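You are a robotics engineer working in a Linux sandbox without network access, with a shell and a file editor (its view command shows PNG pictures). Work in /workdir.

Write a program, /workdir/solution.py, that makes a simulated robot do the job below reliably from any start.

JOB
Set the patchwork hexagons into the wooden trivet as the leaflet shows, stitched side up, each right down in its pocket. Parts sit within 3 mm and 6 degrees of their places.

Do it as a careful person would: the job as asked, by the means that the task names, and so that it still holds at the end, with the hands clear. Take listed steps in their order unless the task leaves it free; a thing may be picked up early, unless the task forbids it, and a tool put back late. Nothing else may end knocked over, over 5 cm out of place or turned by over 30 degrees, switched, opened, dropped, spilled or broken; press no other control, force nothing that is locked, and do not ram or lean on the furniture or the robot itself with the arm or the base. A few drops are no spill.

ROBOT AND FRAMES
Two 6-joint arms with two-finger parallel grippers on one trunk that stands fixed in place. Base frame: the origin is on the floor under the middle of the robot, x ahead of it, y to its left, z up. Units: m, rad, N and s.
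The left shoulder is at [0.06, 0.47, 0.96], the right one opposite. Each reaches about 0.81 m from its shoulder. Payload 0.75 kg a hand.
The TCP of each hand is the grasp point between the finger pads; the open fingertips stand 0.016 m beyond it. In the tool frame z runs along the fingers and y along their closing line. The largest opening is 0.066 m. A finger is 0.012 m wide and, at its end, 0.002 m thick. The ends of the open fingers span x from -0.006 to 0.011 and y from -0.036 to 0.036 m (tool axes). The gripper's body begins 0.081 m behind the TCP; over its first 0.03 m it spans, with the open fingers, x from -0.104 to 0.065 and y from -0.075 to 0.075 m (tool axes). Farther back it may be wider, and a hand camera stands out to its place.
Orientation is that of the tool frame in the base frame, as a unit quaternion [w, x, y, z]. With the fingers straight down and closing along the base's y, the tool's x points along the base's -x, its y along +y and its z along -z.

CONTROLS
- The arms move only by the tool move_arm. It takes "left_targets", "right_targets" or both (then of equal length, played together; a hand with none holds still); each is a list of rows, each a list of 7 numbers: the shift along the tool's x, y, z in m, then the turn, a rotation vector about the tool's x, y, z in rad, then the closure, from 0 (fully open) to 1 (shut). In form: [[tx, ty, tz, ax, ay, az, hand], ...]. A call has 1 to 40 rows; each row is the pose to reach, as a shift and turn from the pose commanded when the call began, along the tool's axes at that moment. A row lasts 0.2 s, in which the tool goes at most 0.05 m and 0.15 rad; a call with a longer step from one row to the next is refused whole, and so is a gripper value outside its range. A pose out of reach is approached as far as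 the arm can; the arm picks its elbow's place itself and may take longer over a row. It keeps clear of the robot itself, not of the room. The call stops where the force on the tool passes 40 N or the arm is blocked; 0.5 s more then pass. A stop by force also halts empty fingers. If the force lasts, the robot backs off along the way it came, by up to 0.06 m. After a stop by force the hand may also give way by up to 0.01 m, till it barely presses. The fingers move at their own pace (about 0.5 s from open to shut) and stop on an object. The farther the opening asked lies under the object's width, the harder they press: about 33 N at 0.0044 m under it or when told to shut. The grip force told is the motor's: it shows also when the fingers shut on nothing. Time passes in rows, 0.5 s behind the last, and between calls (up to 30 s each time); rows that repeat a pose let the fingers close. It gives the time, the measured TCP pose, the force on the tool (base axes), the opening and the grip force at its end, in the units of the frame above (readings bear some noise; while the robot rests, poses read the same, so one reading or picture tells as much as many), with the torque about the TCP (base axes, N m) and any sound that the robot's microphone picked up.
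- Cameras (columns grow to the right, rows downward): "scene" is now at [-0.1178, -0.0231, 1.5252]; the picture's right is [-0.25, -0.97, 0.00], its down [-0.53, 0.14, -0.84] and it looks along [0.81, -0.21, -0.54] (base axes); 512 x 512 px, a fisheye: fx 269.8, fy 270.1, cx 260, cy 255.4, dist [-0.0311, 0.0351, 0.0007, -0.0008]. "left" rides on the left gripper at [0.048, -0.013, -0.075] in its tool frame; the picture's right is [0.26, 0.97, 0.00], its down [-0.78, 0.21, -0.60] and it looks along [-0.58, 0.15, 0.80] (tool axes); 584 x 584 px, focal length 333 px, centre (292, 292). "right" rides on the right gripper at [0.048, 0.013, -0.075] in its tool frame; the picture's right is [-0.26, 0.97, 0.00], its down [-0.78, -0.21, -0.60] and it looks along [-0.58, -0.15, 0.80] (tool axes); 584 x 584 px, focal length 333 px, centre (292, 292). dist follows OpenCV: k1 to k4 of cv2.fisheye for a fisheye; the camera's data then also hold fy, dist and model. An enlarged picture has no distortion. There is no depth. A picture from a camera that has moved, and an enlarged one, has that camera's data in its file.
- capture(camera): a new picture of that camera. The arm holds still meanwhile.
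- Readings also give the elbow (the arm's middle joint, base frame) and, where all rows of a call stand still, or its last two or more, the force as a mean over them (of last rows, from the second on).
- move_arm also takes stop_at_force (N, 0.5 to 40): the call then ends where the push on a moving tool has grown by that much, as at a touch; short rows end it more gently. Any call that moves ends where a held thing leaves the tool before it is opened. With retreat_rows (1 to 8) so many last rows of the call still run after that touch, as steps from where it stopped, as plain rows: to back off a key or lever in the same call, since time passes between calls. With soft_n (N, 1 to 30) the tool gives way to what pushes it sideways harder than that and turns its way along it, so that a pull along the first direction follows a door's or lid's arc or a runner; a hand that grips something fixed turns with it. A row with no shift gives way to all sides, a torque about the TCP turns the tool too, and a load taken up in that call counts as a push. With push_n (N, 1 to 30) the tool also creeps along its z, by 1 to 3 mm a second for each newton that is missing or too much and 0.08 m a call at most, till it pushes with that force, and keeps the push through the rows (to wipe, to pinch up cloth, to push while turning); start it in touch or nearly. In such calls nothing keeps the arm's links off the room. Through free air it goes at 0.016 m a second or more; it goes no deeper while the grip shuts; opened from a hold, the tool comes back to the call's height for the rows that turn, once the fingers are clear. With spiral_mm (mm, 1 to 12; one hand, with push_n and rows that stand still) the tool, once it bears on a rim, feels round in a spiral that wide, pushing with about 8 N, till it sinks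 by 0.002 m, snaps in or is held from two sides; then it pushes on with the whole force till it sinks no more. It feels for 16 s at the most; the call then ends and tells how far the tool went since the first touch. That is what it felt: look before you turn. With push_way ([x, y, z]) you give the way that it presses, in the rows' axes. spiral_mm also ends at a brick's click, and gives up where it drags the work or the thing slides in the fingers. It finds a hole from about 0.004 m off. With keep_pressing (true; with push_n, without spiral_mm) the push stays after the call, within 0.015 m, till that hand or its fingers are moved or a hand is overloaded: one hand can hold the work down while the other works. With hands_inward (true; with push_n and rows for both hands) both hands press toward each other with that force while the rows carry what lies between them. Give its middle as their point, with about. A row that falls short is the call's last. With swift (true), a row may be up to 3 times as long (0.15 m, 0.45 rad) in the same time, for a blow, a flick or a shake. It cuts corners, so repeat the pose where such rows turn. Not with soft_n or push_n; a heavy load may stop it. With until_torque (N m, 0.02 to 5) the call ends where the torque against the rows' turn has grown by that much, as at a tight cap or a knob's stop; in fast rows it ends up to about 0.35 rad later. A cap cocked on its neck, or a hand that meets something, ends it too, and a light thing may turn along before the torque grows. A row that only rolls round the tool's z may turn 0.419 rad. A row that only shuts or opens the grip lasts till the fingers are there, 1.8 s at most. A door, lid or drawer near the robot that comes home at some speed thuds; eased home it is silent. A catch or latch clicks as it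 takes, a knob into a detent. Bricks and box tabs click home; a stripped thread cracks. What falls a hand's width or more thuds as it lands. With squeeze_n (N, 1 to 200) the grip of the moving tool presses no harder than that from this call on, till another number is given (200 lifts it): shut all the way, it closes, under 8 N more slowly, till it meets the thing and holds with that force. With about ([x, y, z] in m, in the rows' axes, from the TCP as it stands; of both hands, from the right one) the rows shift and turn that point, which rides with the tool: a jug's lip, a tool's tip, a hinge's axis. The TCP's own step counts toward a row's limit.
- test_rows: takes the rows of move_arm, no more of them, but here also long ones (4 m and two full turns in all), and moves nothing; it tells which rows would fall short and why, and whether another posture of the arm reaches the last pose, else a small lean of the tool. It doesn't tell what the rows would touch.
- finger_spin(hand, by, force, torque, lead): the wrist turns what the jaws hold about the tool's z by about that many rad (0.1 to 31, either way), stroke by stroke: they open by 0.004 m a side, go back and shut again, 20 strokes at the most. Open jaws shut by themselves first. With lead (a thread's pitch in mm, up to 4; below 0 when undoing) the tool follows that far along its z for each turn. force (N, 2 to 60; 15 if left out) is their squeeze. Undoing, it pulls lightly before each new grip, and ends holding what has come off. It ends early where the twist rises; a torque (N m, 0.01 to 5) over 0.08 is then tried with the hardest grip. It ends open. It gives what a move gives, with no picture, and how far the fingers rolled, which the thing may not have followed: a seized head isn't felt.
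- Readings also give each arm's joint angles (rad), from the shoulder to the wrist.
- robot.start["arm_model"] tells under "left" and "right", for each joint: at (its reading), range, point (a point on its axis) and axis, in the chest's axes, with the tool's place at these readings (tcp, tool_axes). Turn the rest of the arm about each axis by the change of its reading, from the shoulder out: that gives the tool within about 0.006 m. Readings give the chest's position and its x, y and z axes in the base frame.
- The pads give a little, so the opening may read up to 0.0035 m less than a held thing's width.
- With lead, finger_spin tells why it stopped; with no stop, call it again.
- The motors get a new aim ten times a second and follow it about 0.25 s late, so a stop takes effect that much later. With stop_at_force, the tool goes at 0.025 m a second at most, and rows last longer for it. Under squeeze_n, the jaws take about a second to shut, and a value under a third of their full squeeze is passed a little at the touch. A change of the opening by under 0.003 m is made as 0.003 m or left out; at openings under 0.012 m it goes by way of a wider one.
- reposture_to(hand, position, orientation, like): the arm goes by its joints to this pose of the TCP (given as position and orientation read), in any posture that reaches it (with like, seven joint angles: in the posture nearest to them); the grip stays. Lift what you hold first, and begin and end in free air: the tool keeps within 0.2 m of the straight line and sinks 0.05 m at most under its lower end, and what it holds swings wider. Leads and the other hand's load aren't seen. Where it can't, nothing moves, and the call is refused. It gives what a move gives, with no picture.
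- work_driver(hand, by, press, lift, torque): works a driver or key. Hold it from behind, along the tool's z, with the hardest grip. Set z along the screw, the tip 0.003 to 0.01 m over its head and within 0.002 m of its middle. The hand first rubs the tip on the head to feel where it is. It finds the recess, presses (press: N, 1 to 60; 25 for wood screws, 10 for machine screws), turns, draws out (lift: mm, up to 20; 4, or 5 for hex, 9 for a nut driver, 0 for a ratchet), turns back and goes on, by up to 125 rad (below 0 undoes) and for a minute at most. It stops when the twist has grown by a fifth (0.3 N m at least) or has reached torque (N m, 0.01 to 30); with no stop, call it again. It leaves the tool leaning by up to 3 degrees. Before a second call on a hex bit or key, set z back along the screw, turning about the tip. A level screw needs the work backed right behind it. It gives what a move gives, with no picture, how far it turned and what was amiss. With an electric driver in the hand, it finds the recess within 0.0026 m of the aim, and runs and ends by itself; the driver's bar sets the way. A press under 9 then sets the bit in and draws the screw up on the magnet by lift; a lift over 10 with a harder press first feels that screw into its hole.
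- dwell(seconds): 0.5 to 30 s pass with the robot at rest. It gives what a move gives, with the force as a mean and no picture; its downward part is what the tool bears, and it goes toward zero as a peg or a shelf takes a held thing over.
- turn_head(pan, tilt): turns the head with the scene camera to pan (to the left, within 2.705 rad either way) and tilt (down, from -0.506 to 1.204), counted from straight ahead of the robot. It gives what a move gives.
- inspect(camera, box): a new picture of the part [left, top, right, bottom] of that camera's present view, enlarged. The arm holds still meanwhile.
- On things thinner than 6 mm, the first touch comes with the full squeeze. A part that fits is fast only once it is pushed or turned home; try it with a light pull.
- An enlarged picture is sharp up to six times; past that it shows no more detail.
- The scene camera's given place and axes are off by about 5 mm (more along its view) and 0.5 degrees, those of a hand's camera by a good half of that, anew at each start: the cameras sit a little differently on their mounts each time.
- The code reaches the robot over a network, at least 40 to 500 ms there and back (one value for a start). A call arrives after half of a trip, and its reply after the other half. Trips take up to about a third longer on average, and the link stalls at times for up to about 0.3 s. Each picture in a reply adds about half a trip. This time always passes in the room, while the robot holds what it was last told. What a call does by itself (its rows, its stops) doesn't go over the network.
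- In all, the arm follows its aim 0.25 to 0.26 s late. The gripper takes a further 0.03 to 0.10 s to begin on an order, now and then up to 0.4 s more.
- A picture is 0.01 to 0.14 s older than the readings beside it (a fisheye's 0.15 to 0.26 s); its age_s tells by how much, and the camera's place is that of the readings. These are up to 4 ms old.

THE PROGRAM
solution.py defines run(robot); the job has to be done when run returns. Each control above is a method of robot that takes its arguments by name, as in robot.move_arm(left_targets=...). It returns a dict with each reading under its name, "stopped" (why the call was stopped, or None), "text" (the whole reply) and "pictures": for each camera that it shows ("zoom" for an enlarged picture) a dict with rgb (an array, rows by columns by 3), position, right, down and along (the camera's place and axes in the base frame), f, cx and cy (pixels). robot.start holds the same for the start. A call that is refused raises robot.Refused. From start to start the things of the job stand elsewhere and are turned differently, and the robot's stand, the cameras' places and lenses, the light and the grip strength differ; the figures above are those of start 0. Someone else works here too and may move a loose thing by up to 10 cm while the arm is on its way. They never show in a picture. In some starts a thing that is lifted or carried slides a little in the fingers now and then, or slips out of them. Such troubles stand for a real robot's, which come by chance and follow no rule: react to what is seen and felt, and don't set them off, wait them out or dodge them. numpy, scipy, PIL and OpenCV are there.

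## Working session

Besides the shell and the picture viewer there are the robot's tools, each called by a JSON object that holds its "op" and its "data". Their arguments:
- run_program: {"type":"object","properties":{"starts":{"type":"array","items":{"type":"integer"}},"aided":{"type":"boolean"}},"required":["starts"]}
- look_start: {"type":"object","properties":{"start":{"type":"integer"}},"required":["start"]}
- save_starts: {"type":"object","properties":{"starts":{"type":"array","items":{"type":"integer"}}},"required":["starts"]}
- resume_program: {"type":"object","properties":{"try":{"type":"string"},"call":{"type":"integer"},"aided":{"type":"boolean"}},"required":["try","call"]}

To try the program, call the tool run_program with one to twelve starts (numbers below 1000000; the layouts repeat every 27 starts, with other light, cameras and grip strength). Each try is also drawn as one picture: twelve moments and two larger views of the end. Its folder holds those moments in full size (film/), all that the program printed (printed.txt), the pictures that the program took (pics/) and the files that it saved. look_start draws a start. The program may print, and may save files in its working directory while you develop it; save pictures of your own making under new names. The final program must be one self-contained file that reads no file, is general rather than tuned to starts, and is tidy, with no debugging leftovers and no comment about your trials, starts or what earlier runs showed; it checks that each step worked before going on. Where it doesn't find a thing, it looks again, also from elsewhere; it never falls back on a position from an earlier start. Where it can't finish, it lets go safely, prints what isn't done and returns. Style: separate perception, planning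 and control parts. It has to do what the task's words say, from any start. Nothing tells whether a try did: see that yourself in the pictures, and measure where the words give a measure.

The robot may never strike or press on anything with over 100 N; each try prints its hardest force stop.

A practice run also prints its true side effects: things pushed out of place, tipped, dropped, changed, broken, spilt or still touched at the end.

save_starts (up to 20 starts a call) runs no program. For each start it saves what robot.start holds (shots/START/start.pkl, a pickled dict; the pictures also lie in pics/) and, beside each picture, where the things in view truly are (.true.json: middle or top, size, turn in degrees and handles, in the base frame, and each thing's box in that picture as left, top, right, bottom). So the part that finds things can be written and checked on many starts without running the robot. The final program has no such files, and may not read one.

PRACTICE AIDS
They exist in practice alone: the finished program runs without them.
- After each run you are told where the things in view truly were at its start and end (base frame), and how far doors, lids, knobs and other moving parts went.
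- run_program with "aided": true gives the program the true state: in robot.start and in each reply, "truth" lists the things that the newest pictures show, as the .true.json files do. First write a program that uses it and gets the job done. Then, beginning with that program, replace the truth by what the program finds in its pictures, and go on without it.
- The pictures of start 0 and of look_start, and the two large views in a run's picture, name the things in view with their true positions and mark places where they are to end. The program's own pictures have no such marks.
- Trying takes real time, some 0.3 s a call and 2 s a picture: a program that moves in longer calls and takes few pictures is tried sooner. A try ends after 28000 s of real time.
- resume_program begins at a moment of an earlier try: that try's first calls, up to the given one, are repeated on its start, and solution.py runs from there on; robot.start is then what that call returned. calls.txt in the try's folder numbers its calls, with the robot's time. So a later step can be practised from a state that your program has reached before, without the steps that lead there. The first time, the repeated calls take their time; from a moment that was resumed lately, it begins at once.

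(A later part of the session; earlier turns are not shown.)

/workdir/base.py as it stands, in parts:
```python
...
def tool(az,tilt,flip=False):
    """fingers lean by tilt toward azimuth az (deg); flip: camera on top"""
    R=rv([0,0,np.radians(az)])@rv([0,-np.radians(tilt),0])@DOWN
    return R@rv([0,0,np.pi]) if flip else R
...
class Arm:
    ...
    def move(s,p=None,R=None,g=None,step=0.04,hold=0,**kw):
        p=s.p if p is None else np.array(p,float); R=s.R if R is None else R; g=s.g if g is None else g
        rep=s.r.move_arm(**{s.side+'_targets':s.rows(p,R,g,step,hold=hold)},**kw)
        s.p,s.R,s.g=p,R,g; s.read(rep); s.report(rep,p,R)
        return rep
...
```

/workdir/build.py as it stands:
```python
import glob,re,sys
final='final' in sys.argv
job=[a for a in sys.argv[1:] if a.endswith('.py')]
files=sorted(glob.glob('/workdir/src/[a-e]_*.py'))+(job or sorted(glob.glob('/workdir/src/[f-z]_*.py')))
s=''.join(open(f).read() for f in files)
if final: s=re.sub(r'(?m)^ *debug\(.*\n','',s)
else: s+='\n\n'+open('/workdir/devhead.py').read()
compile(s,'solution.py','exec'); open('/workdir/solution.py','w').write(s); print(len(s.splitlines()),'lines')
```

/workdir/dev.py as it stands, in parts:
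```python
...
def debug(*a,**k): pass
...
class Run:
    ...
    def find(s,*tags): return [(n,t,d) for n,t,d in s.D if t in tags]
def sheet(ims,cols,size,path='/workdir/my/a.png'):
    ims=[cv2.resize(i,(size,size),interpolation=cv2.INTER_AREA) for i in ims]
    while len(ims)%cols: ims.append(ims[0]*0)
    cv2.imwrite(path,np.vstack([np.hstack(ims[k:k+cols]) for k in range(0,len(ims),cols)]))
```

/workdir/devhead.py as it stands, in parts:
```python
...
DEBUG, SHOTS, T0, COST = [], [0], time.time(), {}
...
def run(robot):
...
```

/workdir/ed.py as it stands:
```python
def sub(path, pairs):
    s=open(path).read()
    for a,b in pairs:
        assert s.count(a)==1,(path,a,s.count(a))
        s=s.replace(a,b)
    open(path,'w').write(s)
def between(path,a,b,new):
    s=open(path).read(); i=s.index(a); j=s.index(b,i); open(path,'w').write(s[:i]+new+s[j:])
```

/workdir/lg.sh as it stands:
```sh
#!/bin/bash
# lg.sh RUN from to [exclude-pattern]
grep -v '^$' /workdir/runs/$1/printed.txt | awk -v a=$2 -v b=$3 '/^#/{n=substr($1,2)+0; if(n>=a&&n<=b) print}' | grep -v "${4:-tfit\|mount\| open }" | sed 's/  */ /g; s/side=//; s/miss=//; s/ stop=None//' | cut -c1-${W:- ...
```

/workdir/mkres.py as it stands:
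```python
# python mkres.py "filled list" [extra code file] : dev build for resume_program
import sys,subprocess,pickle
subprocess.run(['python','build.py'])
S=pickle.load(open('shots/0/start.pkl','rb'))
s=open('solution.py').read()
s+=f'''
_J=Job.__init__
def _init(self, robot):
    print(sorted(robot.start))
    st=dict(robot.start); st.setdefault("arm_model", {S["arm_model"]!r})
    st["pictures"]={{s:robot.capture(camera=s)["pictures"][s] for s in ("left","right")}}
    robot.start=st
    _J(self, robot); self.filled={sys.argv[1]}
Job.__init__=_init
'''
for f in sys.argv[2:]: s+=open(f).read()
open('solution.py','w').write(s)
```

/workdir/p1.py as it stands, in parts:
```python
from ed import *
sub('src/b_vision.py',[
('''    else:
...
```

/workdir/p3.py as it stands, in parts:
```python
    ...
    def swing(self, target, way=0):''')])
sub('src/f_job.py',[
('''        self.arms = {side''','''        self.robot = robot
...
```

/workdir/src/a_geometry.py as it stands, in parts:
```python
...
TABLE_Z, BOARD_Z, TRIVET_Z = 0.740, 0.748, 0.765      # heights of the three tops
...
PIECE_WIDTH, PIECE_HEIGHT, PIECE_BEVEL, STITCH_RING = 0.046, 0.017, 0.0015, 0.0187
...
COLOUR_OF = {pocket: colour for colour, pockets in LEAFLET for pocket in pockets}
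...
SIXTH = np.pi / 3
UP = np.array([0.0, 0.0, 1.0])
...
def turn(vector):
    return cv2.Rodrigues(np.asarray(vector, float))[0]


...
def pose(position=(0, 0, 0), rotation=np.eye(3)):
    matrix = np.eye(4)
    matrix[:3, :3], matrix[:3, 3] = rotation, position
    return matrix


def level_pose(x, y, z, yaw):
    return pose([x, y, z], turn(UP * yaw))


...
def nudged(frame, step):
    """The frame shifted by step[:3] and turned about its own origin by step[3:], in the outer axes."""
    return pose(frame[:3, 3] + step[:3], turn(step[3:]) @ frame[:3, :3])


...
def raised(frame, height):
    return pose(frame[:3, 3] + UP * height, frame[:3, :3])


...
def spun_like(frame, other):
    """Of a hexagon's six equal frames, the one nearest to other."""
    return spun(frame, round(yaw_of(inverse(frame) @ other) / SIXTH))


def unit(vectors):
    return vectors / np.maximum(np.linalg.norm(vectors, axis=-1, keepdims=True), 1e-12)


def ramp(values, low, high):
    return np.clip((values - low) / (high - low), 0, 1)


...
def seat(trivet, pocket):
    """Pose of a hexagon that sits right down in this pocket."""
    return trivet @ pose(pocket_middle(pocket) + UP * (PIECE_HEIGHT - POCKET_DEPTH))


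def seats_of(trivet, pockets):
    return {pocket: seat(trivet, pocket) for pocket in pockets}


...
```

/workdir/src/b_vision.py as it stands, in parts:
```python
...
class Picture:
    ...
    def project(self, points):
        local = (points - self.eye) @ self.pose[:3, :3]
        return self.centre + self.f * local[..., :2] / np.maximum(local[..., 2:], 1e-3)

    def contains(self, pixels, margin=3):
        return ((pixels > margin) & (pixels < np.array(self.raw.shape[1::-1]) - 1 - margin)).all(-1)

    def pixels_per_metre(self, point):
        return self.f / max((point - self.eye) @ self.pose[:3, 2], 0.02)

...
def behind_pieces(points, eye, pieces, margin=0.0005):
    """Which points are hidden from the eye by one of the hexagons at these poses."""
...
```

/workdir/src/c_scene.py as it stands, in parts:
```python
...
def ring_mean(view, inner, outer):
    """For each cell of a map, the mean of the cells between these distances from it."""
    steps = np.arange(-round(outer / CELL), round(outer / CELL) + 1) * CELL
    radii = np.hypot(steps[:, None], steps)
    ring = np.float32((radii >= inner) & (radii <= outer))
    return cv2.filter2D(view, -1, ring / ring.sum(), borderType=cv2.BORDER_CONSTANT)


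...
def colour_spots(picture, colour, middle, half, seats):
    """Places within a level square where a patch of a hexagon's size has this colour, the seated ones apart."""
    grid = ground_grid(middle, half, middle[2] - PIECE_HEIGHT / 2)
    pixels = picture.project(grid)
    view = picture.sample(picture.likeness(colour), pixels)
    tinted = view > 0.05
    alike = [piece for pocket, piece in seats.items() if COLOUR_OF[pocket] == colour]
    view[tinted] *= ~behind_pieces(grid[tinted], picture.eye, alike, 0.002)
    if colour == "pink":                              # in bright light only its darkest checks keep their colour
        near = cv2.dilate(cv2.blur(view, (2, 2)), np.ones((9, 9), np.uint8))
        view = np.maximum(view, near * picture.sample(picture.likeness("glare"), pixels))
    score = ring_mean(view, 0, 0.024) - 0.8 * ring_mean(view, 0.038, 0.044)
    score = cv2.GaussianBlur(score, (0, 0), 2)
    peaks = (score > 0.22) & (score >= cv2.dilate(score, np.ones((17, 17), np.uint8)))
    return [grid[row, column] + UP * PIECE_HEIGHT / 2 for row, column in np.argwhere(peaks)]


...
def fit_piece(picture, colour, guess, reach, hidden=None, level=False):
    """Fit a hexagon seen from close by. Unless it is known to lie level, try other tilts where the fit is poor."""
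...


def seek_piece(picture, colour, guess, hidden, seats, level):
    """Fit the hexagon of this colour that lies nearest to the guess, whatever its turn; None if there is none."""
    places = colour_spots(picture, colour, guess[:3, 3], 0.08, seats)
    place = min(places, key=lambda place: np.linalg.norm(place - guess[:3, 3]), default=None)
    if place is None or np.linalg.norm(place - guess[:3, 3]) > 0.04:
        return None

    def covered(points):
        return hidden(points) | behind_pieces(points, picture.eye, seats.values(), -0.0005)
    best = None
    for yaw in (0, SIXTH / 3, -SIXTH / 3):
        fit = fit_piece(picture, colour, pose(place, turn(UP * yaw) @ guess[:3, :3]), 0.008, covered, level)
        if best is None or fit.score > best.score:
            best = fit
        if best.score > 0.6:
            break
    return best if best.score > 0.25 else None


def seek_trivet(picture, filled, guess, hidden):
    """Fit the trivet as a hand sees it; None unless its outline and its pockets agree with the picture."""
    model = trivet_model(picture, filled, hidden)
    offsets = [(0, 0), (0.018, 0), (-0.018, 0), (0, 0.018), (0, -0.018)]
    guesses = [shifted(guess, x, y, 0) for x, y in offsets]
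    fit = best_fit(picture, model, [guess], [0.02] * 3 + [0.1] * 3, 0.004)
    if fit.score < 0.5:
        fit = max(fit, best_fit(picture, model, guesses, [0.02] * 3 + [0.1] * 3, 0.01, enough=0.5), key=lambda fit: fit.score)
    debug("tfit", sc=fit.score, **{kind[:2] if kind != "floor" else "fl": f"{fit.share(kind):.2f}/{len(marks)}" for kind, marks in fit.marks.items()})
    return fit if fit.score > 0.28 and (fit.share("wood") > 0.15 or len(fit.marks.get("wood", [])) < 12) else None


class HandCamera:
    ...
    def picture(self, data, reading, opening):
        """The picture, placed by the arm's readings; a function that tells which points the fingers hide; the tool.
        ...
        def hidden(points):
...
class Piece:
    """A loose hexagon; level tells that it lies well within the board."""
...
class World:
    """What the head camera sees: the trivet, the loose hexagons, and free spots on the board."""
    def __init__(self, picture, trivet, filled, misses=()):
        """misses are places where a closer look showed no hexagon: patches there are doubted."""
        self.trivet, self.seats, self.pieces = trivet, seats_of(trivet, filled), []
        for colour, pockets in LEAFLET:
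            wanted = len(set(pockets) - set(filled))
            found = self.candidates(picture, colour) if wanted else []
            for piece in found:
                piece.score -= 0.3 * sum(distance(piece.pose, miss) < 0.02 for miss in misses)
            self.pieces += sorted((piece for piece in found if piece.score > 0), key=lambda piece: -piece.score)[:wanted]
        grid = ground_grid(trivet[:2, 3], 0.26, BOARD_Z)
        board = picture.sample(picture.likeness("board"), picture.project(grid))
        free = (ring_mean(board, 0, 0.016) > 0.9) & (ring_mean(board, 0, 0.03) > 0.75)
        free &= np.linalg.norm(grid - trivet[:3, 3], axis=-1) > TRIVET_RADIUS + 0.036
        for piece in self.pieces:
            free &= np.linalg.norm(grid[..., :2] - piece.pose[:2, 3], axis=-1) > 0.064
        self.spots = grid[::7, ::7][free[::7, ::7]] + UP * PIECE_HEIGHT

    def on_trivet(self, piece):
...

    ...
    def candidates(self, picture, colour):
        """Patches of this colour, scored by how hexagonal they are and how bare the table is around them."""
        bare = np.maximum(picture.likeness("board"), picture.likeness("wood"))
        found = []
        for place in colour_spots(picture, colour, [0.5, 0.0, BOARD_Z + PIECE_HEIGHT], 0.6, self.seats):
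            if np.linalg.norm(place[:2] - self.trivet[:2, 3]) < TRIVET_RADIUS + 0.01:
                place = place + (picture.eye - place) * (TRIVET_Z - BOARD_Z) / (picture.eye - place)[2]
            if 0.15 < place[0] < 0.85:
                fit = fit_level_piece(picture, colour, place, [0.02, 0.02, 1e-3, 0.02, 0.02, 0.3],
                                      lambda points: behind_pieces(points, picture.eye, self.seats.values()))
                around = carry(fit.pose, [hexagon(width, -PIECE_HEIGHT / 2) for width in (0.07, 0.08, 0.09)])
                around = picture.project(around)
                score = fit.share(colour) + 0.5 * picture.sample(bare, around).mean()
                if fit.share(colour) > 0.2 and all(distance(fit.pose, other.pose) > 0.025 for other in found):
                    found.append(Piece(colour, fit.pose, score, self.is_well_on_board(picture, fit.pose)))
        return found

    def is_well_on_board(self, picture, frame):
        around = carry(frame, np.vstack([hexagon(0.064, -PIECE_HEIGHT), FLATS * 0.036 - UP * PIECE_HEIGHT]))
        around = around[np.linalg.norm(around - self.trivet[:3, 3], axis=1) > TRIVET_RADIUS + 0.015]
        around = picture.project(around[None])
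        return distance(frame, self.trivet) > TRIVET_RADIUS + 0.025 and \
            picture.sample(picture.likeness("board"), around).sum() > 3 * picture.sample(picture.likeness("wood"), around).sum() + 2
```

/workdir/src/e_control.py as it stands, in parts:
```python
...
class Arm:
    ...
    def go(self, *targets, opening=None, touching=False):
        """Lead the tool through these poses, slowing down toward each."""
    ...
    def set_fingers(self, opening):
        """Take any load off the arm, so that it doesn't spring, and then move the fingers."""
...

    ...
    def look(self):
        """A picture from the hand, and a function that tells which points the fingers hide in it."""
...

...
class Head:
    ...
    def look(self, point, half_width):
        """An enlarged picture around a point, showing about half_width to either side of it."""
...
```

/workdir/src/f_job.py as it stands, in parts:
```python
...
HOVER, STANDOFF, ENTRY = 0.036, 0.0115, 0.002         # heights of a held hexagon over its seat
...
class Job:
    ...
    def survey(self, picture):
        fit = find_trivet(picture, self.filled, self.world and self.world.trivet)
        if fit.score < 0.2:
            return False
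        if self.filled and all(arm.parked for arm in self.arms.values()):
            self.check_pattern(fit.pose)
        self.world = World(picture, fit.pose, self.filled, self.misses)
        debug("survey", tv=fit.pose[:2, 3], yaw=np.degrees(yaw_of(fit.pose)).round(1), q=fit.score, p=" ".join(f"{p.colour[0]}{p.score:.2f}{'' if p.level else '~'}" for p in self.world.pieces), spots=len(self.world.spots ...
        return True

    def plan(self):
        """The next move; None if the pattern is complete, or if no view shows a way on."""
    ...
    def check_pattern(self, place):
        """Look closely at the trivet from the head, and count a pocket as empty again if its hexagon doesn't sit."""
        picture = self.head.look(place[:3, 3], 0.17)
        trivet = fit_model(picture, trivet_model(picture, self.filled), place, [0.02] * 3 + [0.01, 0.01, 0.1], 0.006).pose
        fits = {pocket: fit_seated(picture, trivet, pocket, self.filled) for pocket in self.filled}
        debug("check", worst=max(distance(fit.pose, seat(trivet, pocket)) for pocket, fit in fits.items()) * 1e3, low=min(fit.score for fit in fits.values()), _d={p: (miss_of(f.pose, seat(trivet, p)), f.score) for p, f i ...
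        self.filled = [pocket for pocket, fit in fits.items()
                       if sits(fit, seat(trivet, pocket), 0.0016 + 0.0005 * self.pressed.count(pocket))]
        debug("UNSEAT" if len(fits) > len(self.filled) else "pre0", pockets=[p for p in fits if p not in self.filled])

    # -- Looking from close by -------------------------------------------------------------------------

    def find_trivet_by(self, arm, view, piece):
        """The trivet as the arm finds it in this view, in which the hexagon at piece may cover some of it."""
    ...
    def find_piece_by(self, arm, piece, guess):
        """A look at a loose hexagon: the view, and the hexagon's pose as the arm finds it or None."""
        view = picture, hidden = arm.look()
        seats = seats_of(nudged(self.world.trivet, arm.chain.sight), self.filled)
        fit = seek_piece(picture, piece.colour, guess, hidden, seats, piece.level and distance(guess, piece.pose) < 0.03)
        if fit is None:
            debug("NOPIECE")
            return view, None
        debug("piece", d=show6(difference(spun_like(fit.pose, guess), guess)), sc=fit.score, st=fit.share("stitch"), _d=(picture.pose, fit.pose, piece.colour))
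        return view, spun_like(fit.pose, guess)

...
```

```bash
cd /workdir && ./lg.sh 020_start47 76 200 'tfit\|mount\| open \| move \|swing' | cut -c1-170
```

```text
#77 check worst=0.6822 low=0.4553
#77 survey tv=[0.499 0.008] yaw=-0.4 q=0.6945 p=g1.35 g1.18 spots=309
#77 PLAN right lean=28.0 pocket=(-0.5, -2) cost=0.4216 at=[ 0.401 -0.254 0.765] col=green
#78 piece d=[ 7.3 -6.2 0.4 | -1.1 1.3 0.1] sc=0.6925 st=0.7441
#79 piece d=[ 0.5 0.8 -0.1 | -1.0 0.5 0.2] sc=0.6466 st=0.7846
#79 straddle off=[-0.3 -0.1 0.6]
#79 shut o=0.0452
#80 held slip=[ -0.8 0.0 0.2 | 1.4 0.3 -0.0] sc=0.6524 st=0.7816 heel=[ 0.2 -1.8 -6.2]
#80 shut o=0.0
#80 DROP at=[ 0.513 -0.081 0.822]
#82 check worst=1.0862 low=0.3898
#82 survey tv=[0.499 0.008] yaw=-0.6 q=0.6585 p=g1.17 spots=334
#82 PLAN left lean=28.0 pocket=(-0.5, 2) cost=0.468 at=[0.404 0.296 0.765] col=green
#83 piece d=[ 11.4 -4.3 13.7 | 3.0 -0.1 -2.0] sc=0.6849 st=0.7996
#84 piece d=[ -0.5 -1.7 0.2 | 0.6 -0.8 0.1] sc=0.7285 st=0.8015
#84 straddle off=[-0.7 -0.2 -1.1]
#84 shut o=0.0452
#85 held slip=[ -0.7 -1.1 0.2 | -0.1 -1.0 0.3] sc=0.708 st=0.8435 heel=[-0.3 -0.3 -8. ]
#85 shut o=0.0
#85 DROP at=[0.509 0.051 0.814]
#87 check worst=1.0705 low=0.3034
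#87 survey tv=[0.499 0.008] yaw=-0.5 q=0.6193 p=g0.61~ spots=345
#87 PLAN right lean=33.0 pocket=(-0.5, -2) cost=0.7562 at=[0.507 0.066 0.782] col=green
#88 piece d=[ -3.8 -2.1 7.0 | -4.0 0.6 -2.8] sc=0.6035 st=0.7989
#88 PLAN left lean=33.0 pocket=(-0.5, 2) cost=0.2951 at=[0.497 0.068 0.791] col=green
#89 piece d=[ 4.1 -3.2 5.1 | 5.1 -2.9 -2.6] sc=0.6814 st=0.8064
#90 piece d=[ -0.5 -1.3 1.1 | 1.1 0.4 -0.2] sc=0.7237 st=0.8276
#90 straddle off=[ 0.4 0.5 -0.7]
#90 shut o=0.0452
#91 held slip=[ 0.7 0.7 -0.1 | 0.6 0.1 0.2] sc=0.6709 st=0.8721 heel=[-0.1 -1.4 -6.7]
#91 shut o=0.0
#91 DROP at=[0.497 0.076 0.816]
#93 check worst=1.0622 low=0.3745
#93 survey tv=[0.499 0.008] yaw=-0.4 q=0.6274 p=g0.65~ spots=345
#93 PLAN right lean=37.0 pocket=(-0.5, -2) cost=0.796 at=[0.495 0.077 0.782] col=green
#94 piece d=[ -8.0 4.6 8.8 | -2.2 1.2 15.3] sc=0.6029 st=0.7831
#94 PLAN left lean=33.0 pocket=(-0.5, 2) cost=0.2951 at=[0.488 0.079 0.79 ] col=green
#95 piece d=[ 4.0 -1.9 4.3 | 4.7 -3.1 -3.2] sc=0.6747 st=0.8159
#96 piece d=[ -0.5 -1.2 0.5 | 0.3 0.5 0.0] sc=0.699 st=0.8561
#96 straddle off=[ 0.7 -0.9 0. ]
#96 shut o=0.0452
#97 held slip=[ 0.2 1.3 0.8 | 0.9 0.6 -0.2] sc=0.7171 st=0.8642 heel=[-0.1 -3.2 -6.3]
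#98 held slip=[ -0.0 -0.0 0.2 | -0.3 0.3 0.0] sc=0.766 st=0.8653 heel=[-0.1 -3.2 -6.5]
#98 set [ -3.7 -1.7 37.8 | -0.2 1.0 -0.1] sight=[ 3.4 -10.4 -9.7 | 2.1 -1.4 -2.9]
#99 held slip=[ -0.0 0.0 -0.0 | 0.1 0.1 0.0] sc=0.755 st=0.8551 heel=[-0.1 -3.2 -6.5]
#99 set [ -0.6 1.4 10.9 | -0.3 0.0 0.1] sight=[ 2.1 -11.8 -8.4 | 1.7 -1.7 -3.1]
#100 held slip=[ -0.0 -0.0 -0.1 | 0.2 -0.3 0.0] sc=0.7657 st=0.8643 heel=[-0.1 -3.2 -6.4]
#100 set [ 0.1 -0.2 2.5 | 0.4 -0.1 0.1] sight=[ 1.4 -12.5 -8.4 | 1.9 -1.7 -3.4]
#101 SEATED pocket=(-0.5, 2) [ 0.2 0.2 -0.0 | 0.0 -0.0 0.7] sc=0.6932 free=[ 0.2 -0.0 -0.2 | 2.9 -1.4 0.4]
#103 check worst=0.9052 low=0.3876
#103 survey tv=[0.5 0.008] yaw=-1.1 q=0.6738 p= spots=349
#106 check worst=0.9484 low=0.3931
#106 survey tv=[0.496 0.005] yaw=-1.0 q=0.5932 p= spots=248
#109 check worst=1.032 low=0.3704
#109 survey tv=[0.507 0.01 ] yaw=-1.0 q=0.639 p= spots=332
#112 check worst=0.8732 low=0.3861
#112 survey tv=[0.499 0.008] yaw=-1.1 q=0.6132 p= spots=356
```

View /workdir/runs/020_start47/film.png

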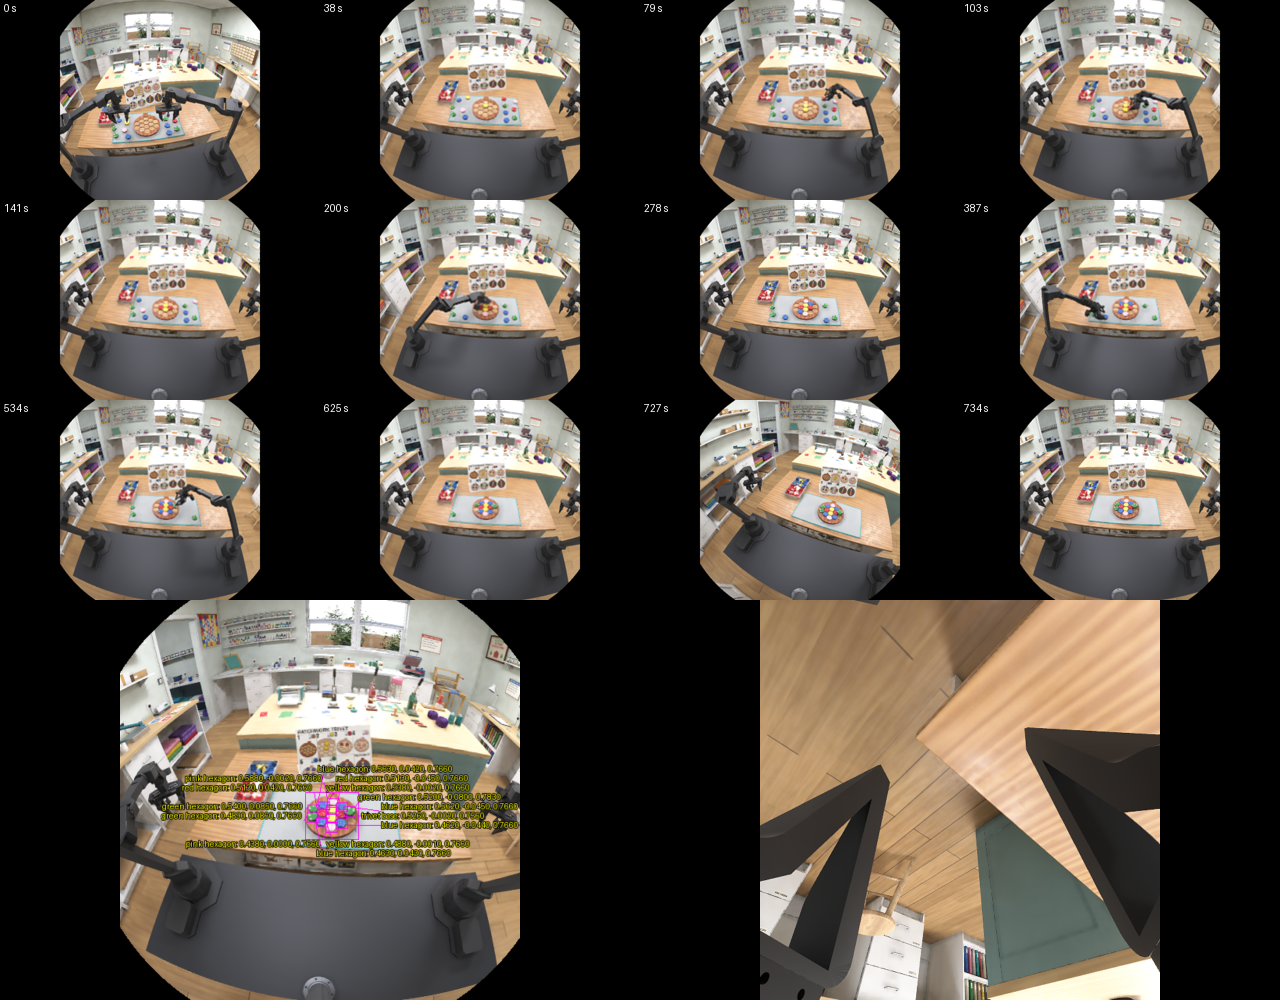

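```bash
cd /workdir && tail -16 runs/020_start47/calls.txt; cat > p7.py <<'EOF'
from ed import *
sub('src/c_scene.py',[
('''    """Places within a level square where a patch of a hexagon's size has this colour, the seated ones apart."""
''','''    """Places within a level square where a patch of a hexagon's size has this colour.

    What seated hexagons of the same colour account for only counts where some of the patch sticks out.
    """
'''),
('''    tinted = view > 0.05
    alike = [piece for pocket, piece in seats.items() if COLOUR_OF[pocket] == colour]
    view[tinted] *= ~behind_pieces(grid[tinted], picture.eye, alike, 0.002)
''',''),
('''    score = ring_mean(view, 0, 0.024) - 0.8 * ring_mean(view, 0.038, 0.044)
    score = cv2.GaussianBlur(score, (0, 0), 2)
''','''    alike = [piece for pocket, piece in seats.items() if COLOUR_OF[pocket] == colour]
    seated = view > 0.05
    seated[seated] = behind_pieces(grid[seated], picture.eye, alike, 0.002)
    score = ring_mean(view * ~seated, 0, 0.024)
    score += 0.5 * ring_mean(view * seated, 0, 0.024) * ramp(score, 0.08, 0.16)
    score = cv2.GaussianBlur(score - 0.8 * ring_mean(view * ~seated, 0.038, 0.044), (0, 0), 2)
''')])
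EOF
python p7.py; python - <<'EOF'
import subprocess
P=[(0.5,0),(-0.5,0),(0,1),(0,-1),(1.5,0),(-1.5,0),(1,1),(1,-1),(-1,1),(-1,-1),(0.5,2),(0.5,-2),(-0.5,2)]
subprocess.run(['python','mkres.py',str(P)])
EOF
```

```text
454 720.6 s capture
455 723.3 s reposture_to
456 723.6 s inspect
457 724.2 s inspect
458 726.3 s turn_head
459 726.5 s capture
460 726.9 s inspect
461 727.5 s inspect
462 729.9 s turn_head
463 730.1 s capture
464 730.4 s inspect
465 731.0 s inspect
466 733.0 s turn_head
467 733.3 s capture
468 733.7 s inspect
469 734.2 s inspect
1434 lines
```

{"op": "resume_program", "data": {"try": "020_start47", "call": 455}}

```text
start 47: the program ran to its end; ended at 740 s after 20 calls; force stops 0; side effects: none; picture: runs/021_start47/film.png
truly, at the start (base frame, m): trivet base middle [0.52, 0.0, 0.756], turned -90.0 degrees; yellow hexagon middle [0.554, 0.187, 0.756], turned 118.0 degrees; yellow hexagon middle [0.637, 0.187, 0.756], turned 105.0 degrees; red hexagon middle [0.512, -0.272, 0.756], turned 123.0 degrees; red hexagon middle [0.646, -0.182, 0.756], turned 16.0 degrees; pink hexagon middle [0.613, -0.298, 0.756], turned -126.0 degrees; pink hexagon middle [0.468, 0.207, 0.756], turned -177.0 degrees; blue hexagon middle [0.595, 0.272, 0.756], turned 107.0 degrees; blue hexagon middle [0.387, -0.187, 0.756], turned 145.0 degrees; blue hexagon middle [0.394, 0.171, 0.756], turned -74.0 degrees; blue hexagon middle [0.47, -0.187, 0.756], turned 100.0 degrees; green hexagon middle [0.498, 0.316, 0.756], turned 148.0 degrees; green hexagon middle [0.415, -0.265, 0.756], turned 169.0 degrees; green hexagon middle [0.414, 0.287, 0.756], turned -155.0 degrees; green hexagon middle [0.554, -0.187, 0.756], turned 98.0 degrees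; trivet parts board middle [0.512, 0.0, 0.744], turned -90.0 degrees
truly, at the end (base frame, m): trivet base middle [0.525, -0.001, 0.756], turned -91.0 degrees; yellow hexagon middle [0.537, -0.002, 0.766], turned 90.0 degrees; yellow hexagon middle [0.486, -0.001, 0.766], turned 90.0 degrees; red hexagon middle [0.512, 0.042, 0.766], turned 150.0 degrees; red hexagon middle [0.512, -0.045, 0.766], turned 29.0 degrees; pink hexagon middle [0.436, -0.001, 0.766], turned -91.0 degrees; pink hexagon middle [0.587, -0.002, 0.766], turned 149.0 degrees; blue hexagon middle [0.462, 0.043, 0.766], turned 90.0 degrees; blue hexagon middle [0.562, 0.042, 0.766], turned 149.0 degrees; blue hexagon middle [0.461, -0.044, 0.766], turned -91.0 degrees; blue hexagon middle [0.561, -0.045, 0.766], turned 149.0 degrees; green hexagon middle [0.538, 0.085, 0.766], turned 149.0 degrees; green hexagon middle [0.517, -0.08, 0.783], turned 150.0 degrees; green hexagon middle [0.487, 0.086, 0.766], turned -150.0 degrees; green hexagon middle [0.536, -0.088, 0.766], turned 90.0 degrees
```

```bash
cd /workdir; export OMP_NUM_THREADS=1; ./lg.sh 021_start47 0 200 'tfit\|mount\| open \| move \|swing' | cut -c1-170; ls runs/021_start47/pics | head -30 | tr '\n' ' '; cat > m8.py <<'EOF'
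from dev import *
R=Run('021_start47')
P=[(0.5,0),(-0.5,0),(0,1),(0,-1),(1.5,0),(-1.5,0),(1,1),(1,-1),(-1,1),(-1,-1),(0.5,2),(0.5,-2),(-0.5,2)]
n,_,sv=R.find('survey')[0]; ims=[]
for k in (n-1,n):
    pic=R.pic(k); tv=level_pose(*sv['tv'],TRIVET_Z,np.radians(sv['yaw'])); seats=seats_of(tv,P)
    sp=colour_spots(pic,'green',[0.5,0,0.765],0.6,seats); print(k,[s.round(3) for s in sp])
    u=pic.project(tv[:3,3]).astype(int); h=int(0.15*pic.pixels_per_metre(tv[:3,3]))
    ims.append(pic.raw[max(u[1]-h,0):u[1]+h,max(u[0]-h,0):u[0]+h,::-1].astype(np.uint8))
    W=World(pic,tv,P); print([(p.pose[:3,3].round(3),round(p.score,2)) for p in W.pieces])
cv2.imwrite('my/a.png',np.hstack([cv2.resize(i,(600,600),interpolation=cv2.INTER_CUBIC) for i in ims]))
EOF
python m8.py
```

```text
#5 check worst=1.128 low=0.3916
#5 survey tv=[0.499 0.008] yaw=-0.7 q=0.6628 p= spots=345
#8 check worst=0.9992 low=0.4148
#8 survey tv=[0.495 0.005] yaw=-0.7 q=0.592 p= spots=253
#11 check worst=1.0493 low=0.3714
#11 survey tv=[0.505 0.01 ] yaw=-0.8 q=0.6384 p= spots=325
#14 check worst=0.9335 low=0.4074
#14 survey tv=[0.498 0.008] yaw=-0.9 q=0.6171 p= spots=358
508_left.json 508_left.png 509_right.json 509_right.png 513_scene.json 513_scene.png 514_zoom.json 514_zoom.png 515_zoom.json 515_zoom.png 517_scene.json 517_scene.png 518_zoom.json 518_zoom.png 519_zoom.json 519_zoom.png 521_scene.json 521_scene.png 522_zoom.json 522_zoom.png 523_zoom.json 523_zoom.png 525_scene.json 525_scene.png 526_zoom.json 526_zoom.png 527_zoom.json 527_zoom.png 4 [array([0.96 , 0.012, 0.765])]
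[]
5 []
[]
```

View /workdir/my/a.png

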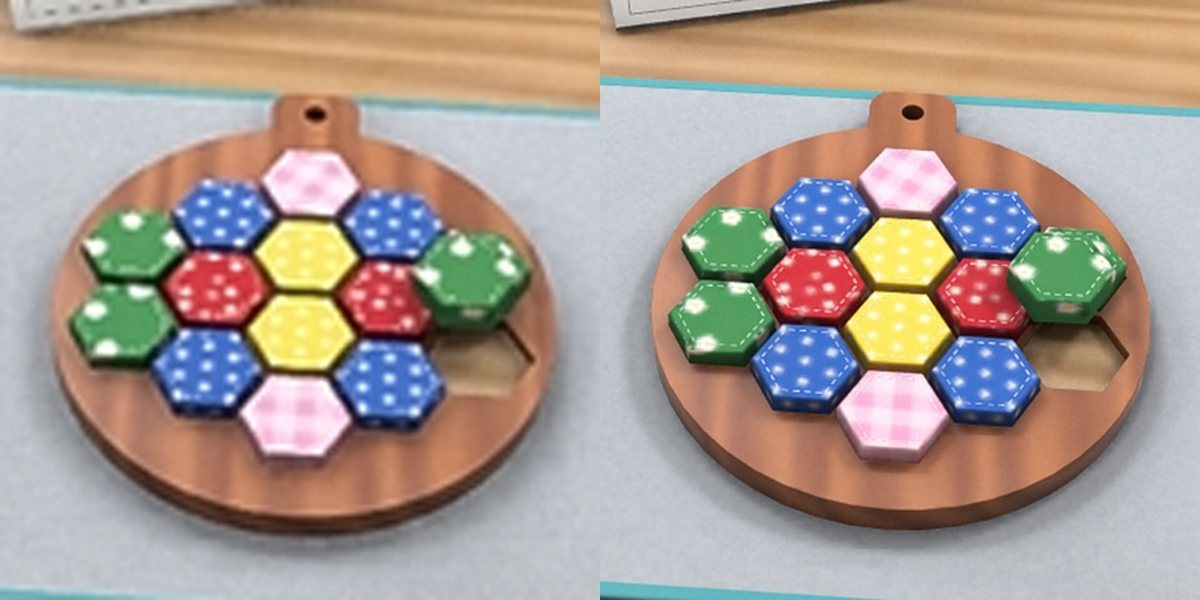

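```bash
cd /workdir && cat > p8.py <<'EOF'
from ed import *
sub('src/b_vision.py',[
('''    def contains(self, pixels, margin=3):''','''    def nearer(self, point, rise):
        """The point that is seen at the same pixel but lies higher by rise."""
        return point + (self.eye - point) * rise / (self.eye - point)[2]

    def contains(self, pixels, margin=3):''')])
between('src/c_scene.py','def seek_piece(','def seek_trivet(','''def seek_piece(picture, colour, guess, hidden, seats, level):
    """Fit the loose hexagon of this colour that lies nearest to the guess, whatever its turn; None if there is none."""
    def covered(points):
        return hidden(points) | behind_pieces(points, picture.eye, seats.values(), -0.0005)

    def remoteness(place):
        return np.linalg.norm(place - guess[:3, 3])
    places = [place for place in colour_spots(picture, colour, guess[:3, 3], 0.08, seats) if remoteness(place) < 0.04]
    best = None
    for place, yaw in itertools.product(sorted(places, key=remoteness)[:1] + [guess[:3, 3]], (0, SIXTH / 3, -SIXTH / 3)):
        fit = fit_piece(picture, colour, pose(place, turn(UP * yaw) @ guess[:3, :3]), 0.008, covered, level)
        loose = all(np.linalg.norm((fit.pose - piece)[:3, 3]) > 0.01 for piece in seats.values())
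        if loose and fit.score > (best.score if best else 0.25):
            best = fit
            if best.score > 0.6:
                break
    return best


''')
sub('src/c_scene.py',[
('place = place + (picture.eye - place) * (TRIVET_Z - BOARD_Z) / (picture.eye - place)[2]','place = picture.nearer(place, TRIVET_Z - BOARD_Z)'),
('found = self.candidates(picture, colour) if wanted else []','found = self.candidates(picture, colour) + self.suspects(picture, colour) if wanted else []'),
('''    def is_well_on_board(''','''    def suspects(self, picture, colour):
        """Places where a fallen hexagon would pass for a seated one of its colour; worth a look if one is missing."""
        return [Piece(colour, pose(picture.nearer(piece[:3, 3], PIECE_HEIGHT), piece[:3, :3]), 0.1)
                for pocket, piece in self.seats.items() if COLOUR_OF[pocket] == colour]

    def is_well_on_board(''')])
sub('src/f_job.py',[
('''        if self.filled and all(arm.parked for arm in self.arms.values()):
            self.check_pattern(fit.pose)
        self.world = World(picture, fit.pose, self.filled, self.misses)
''','''        self.world = World(picture, fit.pose, self.filled, self.misses)
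        uncovered = all(arm.parked for arm in self.arms.values()) and not any(map(self.world.on_trivet, self.world.pieces))
        if self.filled and uncovered and not self.check_pattern(fit.pose):
            self.world = World(picture, fit.pose, self.filled, self.misses)
'''),
('''"""Look closely at the trivet from the head, and count a pocket as empty again if its hexagon doesn't sit."""''',
 '''"""Look closely from the head whether all hexagons still sit. Where one doesn't, its pocket counts as empty again."""'''),
('''pockets=[p for p in fits if p not in self.filled])
''','''pockets=[p for p in fits if p not in self.filled])
        return len(self.filled) == len(fits)
'''),
('''        view = picture, hidden = arm.look()
        seats = seats_of(nudged(self.world.trivet, arm.chain.sight), self.filled)
''','''        view = picture, hidden = arm.look()
        if self.world.on_trivet(piece):
            self.find_trivet_by(arm, view, guess)
        seats = seats_of(nudged(self.world.trivet, arm.chain.sight), self.filled)
'''),
])
EOF
python p8.py; python - <<'EOF'
import subprocess
P=[(0.5,0),(-0.5,0),(0,1),(0,-1),(1.5,0),(-1.5,0),(1,1),(1,-1),(-1,1),(-1,-1),(0.5,2),(0.5,-2),(-0.5,2)]
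subprocess.run(['python','mkres.py',str(P)])
EOF
```

```text
1447 lines
```

{"op": "resume_program", "data": {"try": "020_start47", "call": 455}}

```text
start 47: the program ran to its end; ended at 773 s after 34 calls; force stops 0; side effects: none; picture: runs/022_start47/film.png
truly, at the start (base frame, m): trivet base middle [0.52, 0.0, 0.756], turned -90.0 degrees; yellow hexagon middle [0.554, 0.187, 0.756], turned 118.0 degrees; yellow hexagon middle [0.637, 0.187, 0.756], turned 105.0 degrees; red hexagon middle [0.512, -0.272, 0.756], turned 123.0 degrees; red hexagon middle [0.646, -0.182, 0.756], turned 16.0 degrees; pink hexagon middle [0.613, -0.298, 0.756], turned -126.0 degrees; pink hexagon middle [0.468, 0.207, 0.756], turned -177.0 degrees; blue hexagon middle [0.595, 0.272, 0.756], turned 107.0 degrees; blue hexagon middle [0.387, -0.187, 0.756], turned 145.0 degrees; blue hexagon middle [0.394, 0.171, 0.756], turned -74.0 degrees; blue hexagon middle [0.47, -0.187, 0.756], turned 100.0 degrees; green hexagon middle [0.498, 0.316, 0.756], turned 148.0 degrees; green hexagon middle [0.415, -0.265, 0.756], turned 169.0 degrees; green hexagon middle [0.414, 0.287, 0.756], turned -155.0 degrees; green hexagon middle [0.554, -0.187, 0.756], turned 98.0 degrees; trivet parts board middle [0.512, 0.0, 0.744], turned -90.0 degrees
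truly, at the end (base frame, m): trivet base middle [0.527, 0.0, 0.756], turned -90.0 degrees; yellow hexagon middle [0.539, -0.001, 0.766], turned 90.0 degrees; yellow hexagon middle [0.489, -0.001, 0.766], turned 90.0 degrees; red hexagon middle [0.514, 0.043, 0.766], turned 150.0 degrees; red hexagon middle [0.514, -0.044, 0.766], turned 30.0 degrees; pink hexagon middle [0.439, -0.001, 0.766], turned -90.0 degrees; pink hexagon middle [0.589, 0.0, 0.766], turned 150.0 degrees; blue hexagon middle [0.464, 0.043, 0.766], turned 90.0 degrees; blue hexagon middle [0.564, 0.043, 0.766], turned 150.0 degrees; blue hexagon middle [0.464, -0.044, 0.766], turned -90.0 degrees; blue hexagon middle [0.564, -0.044, 0.766], turned 150.0 degrees; green hexagon middle [0.54, 0.086, 0.766], turned 150.0 degrees; green hexagon middle [0.489, -0.087, 0.766], turned 149.0 degrees; green hexagon middle [0.489, 0.086, 0.766], turned -150.0 degrees; green hexagon middle [0.54, -0.087, 0.766], turned 90.0 degrees
```

```bash
cd /workdir && ./lg.sh 022_start47 0 12 'tfit\|mount\| open \| move \|swing' | cut -c1-150; cat > x_drop3.py <<'EOF'
MOST_MOVES=22
_RNG=[]; _ins=Job.insert
def _insert(self,arm,move):
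    if not _RNG: _RNG.append(np.random.default_rng(int(time.time())))
    rng=_RNG[0]; last=[t for _,t,_ in DEBUG if t in("DROP","SEATED")]
    if not last or last[-1]!="DROP" or rng.random()<0.4 and last.count("DROP")<11:
        tv=nudged(self.world.trivet,arm.chain.sight)
        goal=spun_like(seat(tv,move.pocket),move.goal)
        way=unit((move.source-tv)[:2,3]+rng.normal(0,0.03,2)); r=rng.uniform(0.122,0.142)
        goal[:2,3]=tv[:2,3]+way*r
        arm.go(raised(goal@move.hold,HOVER)); arm.set_fingers(0.056); arm.set_fingers(0); debug("DROP",r=r,at=arm.tool[:3,3]); return False
    return _ins(self,arm,move)
Job.insert=_insert
EOF
python mkres.py "[(0.5, 0), (-0.5, 0), (0, -1), (0, 1), (-1.5, 0), (1.5, 0), (-1, 1), (1, -1)]" x_drop3.py
```

```text
#4 survey tv=[0.499 0.008] yaw=-0.8 q=0.6642 p=g0.10~ spots=345
#4 PLAN left lean=33.0 pocket=(-0.5, -2) cost=0.2951 at=[0.51 0.093 0.792] col=green
#5 NOPIECE
#5 FAILURE left at=[0.51 0.093 0.792]
#6 survey tv=[0.499 0.008] yaw=-0.7 q=0.6638 p=g0.10~ spots=345
#6 PLAN right lean=33.0 pocket=(-0.5, -2) cost=0.2951 at=[ 0.508 -0.077 0.792] col=green
#7 piece d=[ 8.4 -3.2 -2.3 | -0.6 -0.2 2.6] sc=0.6074 st=0.786
#8 piece d=[ 0.5 0.3 0.4 | 0.8 -0.1 0.1] sc=0.614 st=0.7904
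#8 straddle off=[-1.6 0.5 0.1]
#8 shut o=0.0452
#9 held slip=[ -0.7 0.5 0.5 | -0.1 0.2 0.1] sc=0.6026 st=0.8206 heel=[ 0.2 -1.5 -6.8]
#10 held slip=[ 0.0 -0.0 0.1 | -0.5 -0.6 -0.3] sc=0.6763 st=0.8043 heel=[ 0.1 -1.5 -6.9]
#10 set [ -0.3 -1.7 37.0 | -0.5 -0.6 -0.1] sight=[ 10.4 -8.5 -1.8 | -0.2 0.3 1.6]
#11 held slip=[ -0.0 -0.1 0.1 | 1.3 0.2 -0.0] sc=0.6704 st=0.8026 heel=[ 0.2 -1.5 -7. ]
#11 set [ -0.1 -0.4 8.8 | 0.8 0.2 0.0] sight=[ 10.6 -8.2 -1.6 | -0.1 0.4 1.5]
#12 held slip=[ -0.0 0.0 0.1 | -0.1 -0.3 -0.0] sc=0.6483 st=0.8094 heel=[ 0.2 -1.5 -7. ]
#12 set [ 0.4 0.9 5.2 | 0.1 -0.9 0.1] sight=[ 10.6 -8.1 -1.3 | -0.1 0.4 1.7]
1447 lines
```

{"op": "resume_program", "data": {"try": "013_start47", "call": 174}}

```text
start 47: the program ran to its end; ended at 1001 s after 415 calls; force stops 0; side effects: none; picture: runs/023_start47/film.png
truly, at the start (base frame, m): trivet base middle [0.52, 0.0, 0.756], turned -90.0 degrees; yellow hexagon middle [0.554, 0.187, 0.756], turned 118.0 degrees; yellow hexagon middle [0.637, 0.187, 0.756], turned 105.0 degrees; red hexagon middle [0.512, -0.272, 0.756], turned 123.0 degrees; red hexagon middle [0.646, -0.182, 0.756], turned 16.0 degrees; pink hexagon middle [0.613, -0.298, 0.756], turned -126.0 degrees; pink hexagon middle [0.468, 0.207, 0.756], turned -177.0 degrees; blue hexagon middle [0.595, 0.272, 0.756], turned 107.0 degrees; blue hexagon middle [0.387, -0.187, 0.756], turned 145.0 degrees; blue hexagon middle [0.394, 0.171, 0.756], turned -74.0 degrees; blue hexagon middle [0.47, -0.187, 0.756], turned 100.0 degrees; green hexagon middle [0.498, 0.316, 0.756], turned 148.0 degrees; green hexagon middle [0.415, -0.265, 0.756], turned 169.0 degrees; green hexagon middle [0.414, 0.287, 0.756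], turned -155.0 degrees; green hexagon middle [0.554, -0.187, 0.756], turned 98.0 degrees; trivet parts board middle [0.512, 0.0, 0.744], turned -90.0 degrees
truly, at the end (base frame, m): trivet base middle [0.526, -0.001, 0.756], turned -90.0 degrees; yellow hexagon middle [0.538, -0.001, 0.766], turned 91.0 degrees; yellow hexagon middle [0.488, -0.001, 0.766], turned 90.0 degrees; red hexagon middle [0.514, 0.042, 0.766], turned 150.0 degrees; red hexagon middle [0.513, -0.044, 0.766], turned 30.0 degrees; pink hexagon middle [0.438, -0.001, 0.766], turned -90.0 degrees; pink hexagon middle [0.588, -0.001, 0.766], turned 150.0 degrees; blue hexagon middle [0.463, 0.043, 0.766], turned 90.0 degrees; blue hexagon middle [0.463, -0.044, 0.766], turned 150.0 degrees; blue hexagon middle [0.563, 0.042, 0.766], turned -90.0 degrees; blue hexagon middle [0.563, -0.044, 0.766], turned 150.0 degrees; green hexagon middle [0.538, 0.086, 0.766], turned 90.0 degrees; green hexagon middle [0.488, -0.088, 0.766], turned -90.0 degrees; green hexagon middle [0.488, 0.086, 0.766], turned -150.0 degrees; green hexagon middle [0.539, -0.087, 0.766], turned 150.0 degrees
```

```bash
cd /workdir; ./lg.sh 023_start47 0 400 'tfit\|mount\| open \| move \|swing\| set \|check\|shut\|survey\|held' | sed 's/ at=.*col=/ /; s/ free=.*//' | cut -c1-100 | awk '/DROP/{c=7} c>0||/FAIL|NOP|ASKEW|STOP|PRESS|REGRIP/{print; c--}' | head -120
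```

```text
#8 DROP r=0.131 at=[ 0.426 -0.107 0.82 ]
#10 PLAN right lean=33.0 pocket=(-1, -1) cost=0.2971 blue
#11 piece d=[ 19.4 -18.7 -9.1 | 3.0 -19.2 27.6] sc=0.5254 st=0.3167
#11 PLAN left lean=33.0 pocket=(1, 1) cost=0.2951 blue
#12 piece d=[ -3.2 4.4 -12.8 | 24.0 -8.3 2.9] sc=0.8971 st=0.9819
#13 piece d=[ -0.8 -3.9 3.7 | 0.3 0.3 0.6] sc=0.8448 st=0.9634
#13 straddle off=[-4.1 -1.4 3.5]
#13 FAILURE left at=[ 0.422 -0.111 0.773]
#29 DROP r=0.1391 at=[0.399 0.116 0.82 ]
#31 PLAN left lean=28.0 pocket=(1, 1) cost=0.7328 blue
#32 piece d=[ 12.4 -12.2 -1.3 | 3.1 -1.5 -4.3] sc=0.8753 st=0.9844
#33 piece d=[ -1.1 -1.9 0.4 | -0.2 -0.5 -0.2] sc=0.8862 st=0.9862
#33 straddle off=[1. 0.6 0.6]
#38 SEATED pocket=(1, 1) [ -0.2 0.4 -0.0 | 0.0 -0.0 -0.1] sc=0.9019
#40 UNSEAT pockets=[(0, 1)]
#44 DROP r=0.1382 at=[0.578 0.021 0.821]
#45 PLAN right lean=40.0 pocket=(0, 1) cost=0.9896 red
#46 piece d=[ -8.5 2.2 8.2 | -1.7 1.2 6.6] sc=0.8633 st=0.9214
#46 PLAN left lean=33.0 pocket=(0, 1) cost=0.3517 red
#47 piece d=[ 0.4 -4.4 4.5 | 4.5 -3.3 -1.3] sc=0.8797 st=0.9458
#47 REFUSED
#47 PLAN right lean=37.0 pocket=(0, 1) cost=0.3292 red
#59 DROP r=0.133 at=[ 0.55 -0.141 0.817]
#61 PLAN left lean=28.0 pocket=(0.5, 2) cost=0.075 green
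#62 piece d=[ -9.4 -2.5 1.1 | 2.4 -1.1 -5.9] sc=0.7202 st=0.8294
#63 piece d=[ 0.4 -2.3 0.7 | 0.3 -0.2 -0.2] sc=0.7549 st=0.8408
#63 straddle off=[ 0.1 -0.6 0.2]
#64 DROP r=0.1395 at=[0.509 0.151 0.819]
#66 PLAN left lean=28.0 pocket=(0.5, 2) cost=0.01 green
#67 piece d=[-11.2 -1.2 8.6 |-19.7 -3.7 -21.7] sc=0.8132 st=0.867
#68 piece d=[ -5.0 -2.8 -0.9 | 0.3 -0.0 -0.3] sc=0.7863 st=0.8713
#68 straddle off=[-1. -0.4 -0.1]
#69 DROP r=0.13 at=[0.498 0.142 0.819]
#71 PLAN left lean=28.0 pocket=(0.5, 2) cost=0.01 green
#72 piece d=[-11.8 -0.0 9.4 |-24.5 -2.9 -9.5] sc=0.8358 st=0.8624
#72 PLAN left lean=28.0 pocket=(0.5, 2) cost=0.1839 green
#73 piece d=[ -2.9 -10.1 11.8 | 1.6 -3.1 -1.8] sc=0.7376 st=0.8498
#74 piece d=[ -0.4 0.5 0.2 | 0.9 0.1 -0.2] sc=0.6998 st=0.8136
#74 straddle off=[-0.2 -0.8 -0.7]
#84 DROP r=0.1387 at=[ 0.466 -0.143 0.819]
#86 PLAN right lean=28.0 pocket=(0.5, -2) cost=0.01 green
#87 piece d=[ -9.6 3.2 9.1 | 20.1 -8.8 9.0] sc=0.7108 st=0.7862
#88 piece d=[ 1.2 2.5 2.0 | 2.2 -1.0 -0.2] sc=0.7287 st=0.8382
#88 straddle off=[-0.1 0.1 -0.2]
#89 DROP r=0.1376 at=[ 0.449 -0.132 0.819]
#91 PLAN right lean=28.0 pocket=(0.5, -2) cost=0.01 green
#92 piece d=[-10.5 3.3 8.4 | 20.2 -15.2 12.1] sc=0.7362 st=0.7817
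#93 piece d=[ 1.8 2.8 1.9 | 1.3 -0.3 0.2] sc=0.7356 st=0.796
#93 straddle off=[-0.1 -1.4 -0.5]
#94 DROP r=0.123 at=[ 0.453 -0.116 0.819]
#95 PLAN right lean=28.0 pocket=(0.5, -2) cost=0.01 green
#96 piece d=[ -6.0 -1.5 -4.9 | 42.7 -13.6 -17.5] sc=0.8275 st=0.7508
#96 PLAN right lean=22.0 pocket=(0.5, -2) cost=0.9091 green
#97 piece d=[ 11.8 0.1 2.1 | -0.3 -2.2 -0.1] sc=0.6699 st=0.773
#98 piece d=[ -2.3 0.9 1.8 | -1.3 -0.8 -1.1] sc=0.691 st=0.8192
#98 straddle off=[-3. 1. 0.7]
#99 DROP r=0.1316 at=[ 0.618 -0.095 1.057]
#101 PLAN left lean=28.0 pocket=(-0.5, 2) cost=0.4683 green
#102 piece d=[ 7.7 -5.6 12.3 | 2.9 -0.2 -2.1] sc=0.7106 st=0.7969
#103 piece d=[ -0.2 -2.2 0.5 | 0.6 -0.7 -0.0] sc=0.7121 st=0.7951
#103 straddle off=[-0.9 -1.7 -1.9]
#108 SEATED pocket=(-0.5, 2) [ -0.0 0.3 -0.0 | 0.0 0.0 -0.1] sc=0.6831
#110 PLAN right lean=33.0 pocket=(0.5, -2) cost=0.0225 green
#114 DROP r=0.1366 at=[ 0.505 -0.143 0.828]
#116 PLAN right lean=28.0 pocket=(0.5, -2) cost=0.01 green
#117 piece d=[-13.9 -1.6 5.0 | 11.7 0.4 7.7] sc=0.6155 st=0.4056
#118 piece d=[ -0.1 -0.8 0.1 | 15.1 -2.7 -1.2] sc=0.6888 st=0.8362
#119 piece d=[ 1.1 1.4 1.8 | -0.1 0.6 0.5] sc=0.6573 st=0.8218
#119 straddle off=[ 1.6 -1.3 -0.3]
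#124 SEATED pocket=(0.5, -2) [ 0.1 -0.0 -0.0 | 0.0 -0.0 0.9] sc=0.6217
#130 REGRIP
#131 DROP r=0.14 at=[ 0.581 -0.112 0.82 ]
#133 PLAN right lean=28.0 pocket=(-0.5, -2) cost=1.2558 green
#134 piece d=[ -1.0 -4.3 7.9 | 19.8 21.7 -17.5] sc=0.5819 st=0.0
#134 PLAN right lean=33.0 pocket=(-0.5, -2) cost=0.2951 green
#135 piece d=[ -1.5 4.7 9.6 | 7.2 1.6 0.8] sc=0.5553 st=0.0
#135 PLAN right lean=33.0 pocket=(-0.5, -2) cost=0.2951 green
#136 piece d=[ 0.5 -2.8 8.5 | -5.4 -1.2 1.7] sc=0.5886 st=0.0
#137 FAILURE right at=[ 0.598 -0.118 0.772]
```

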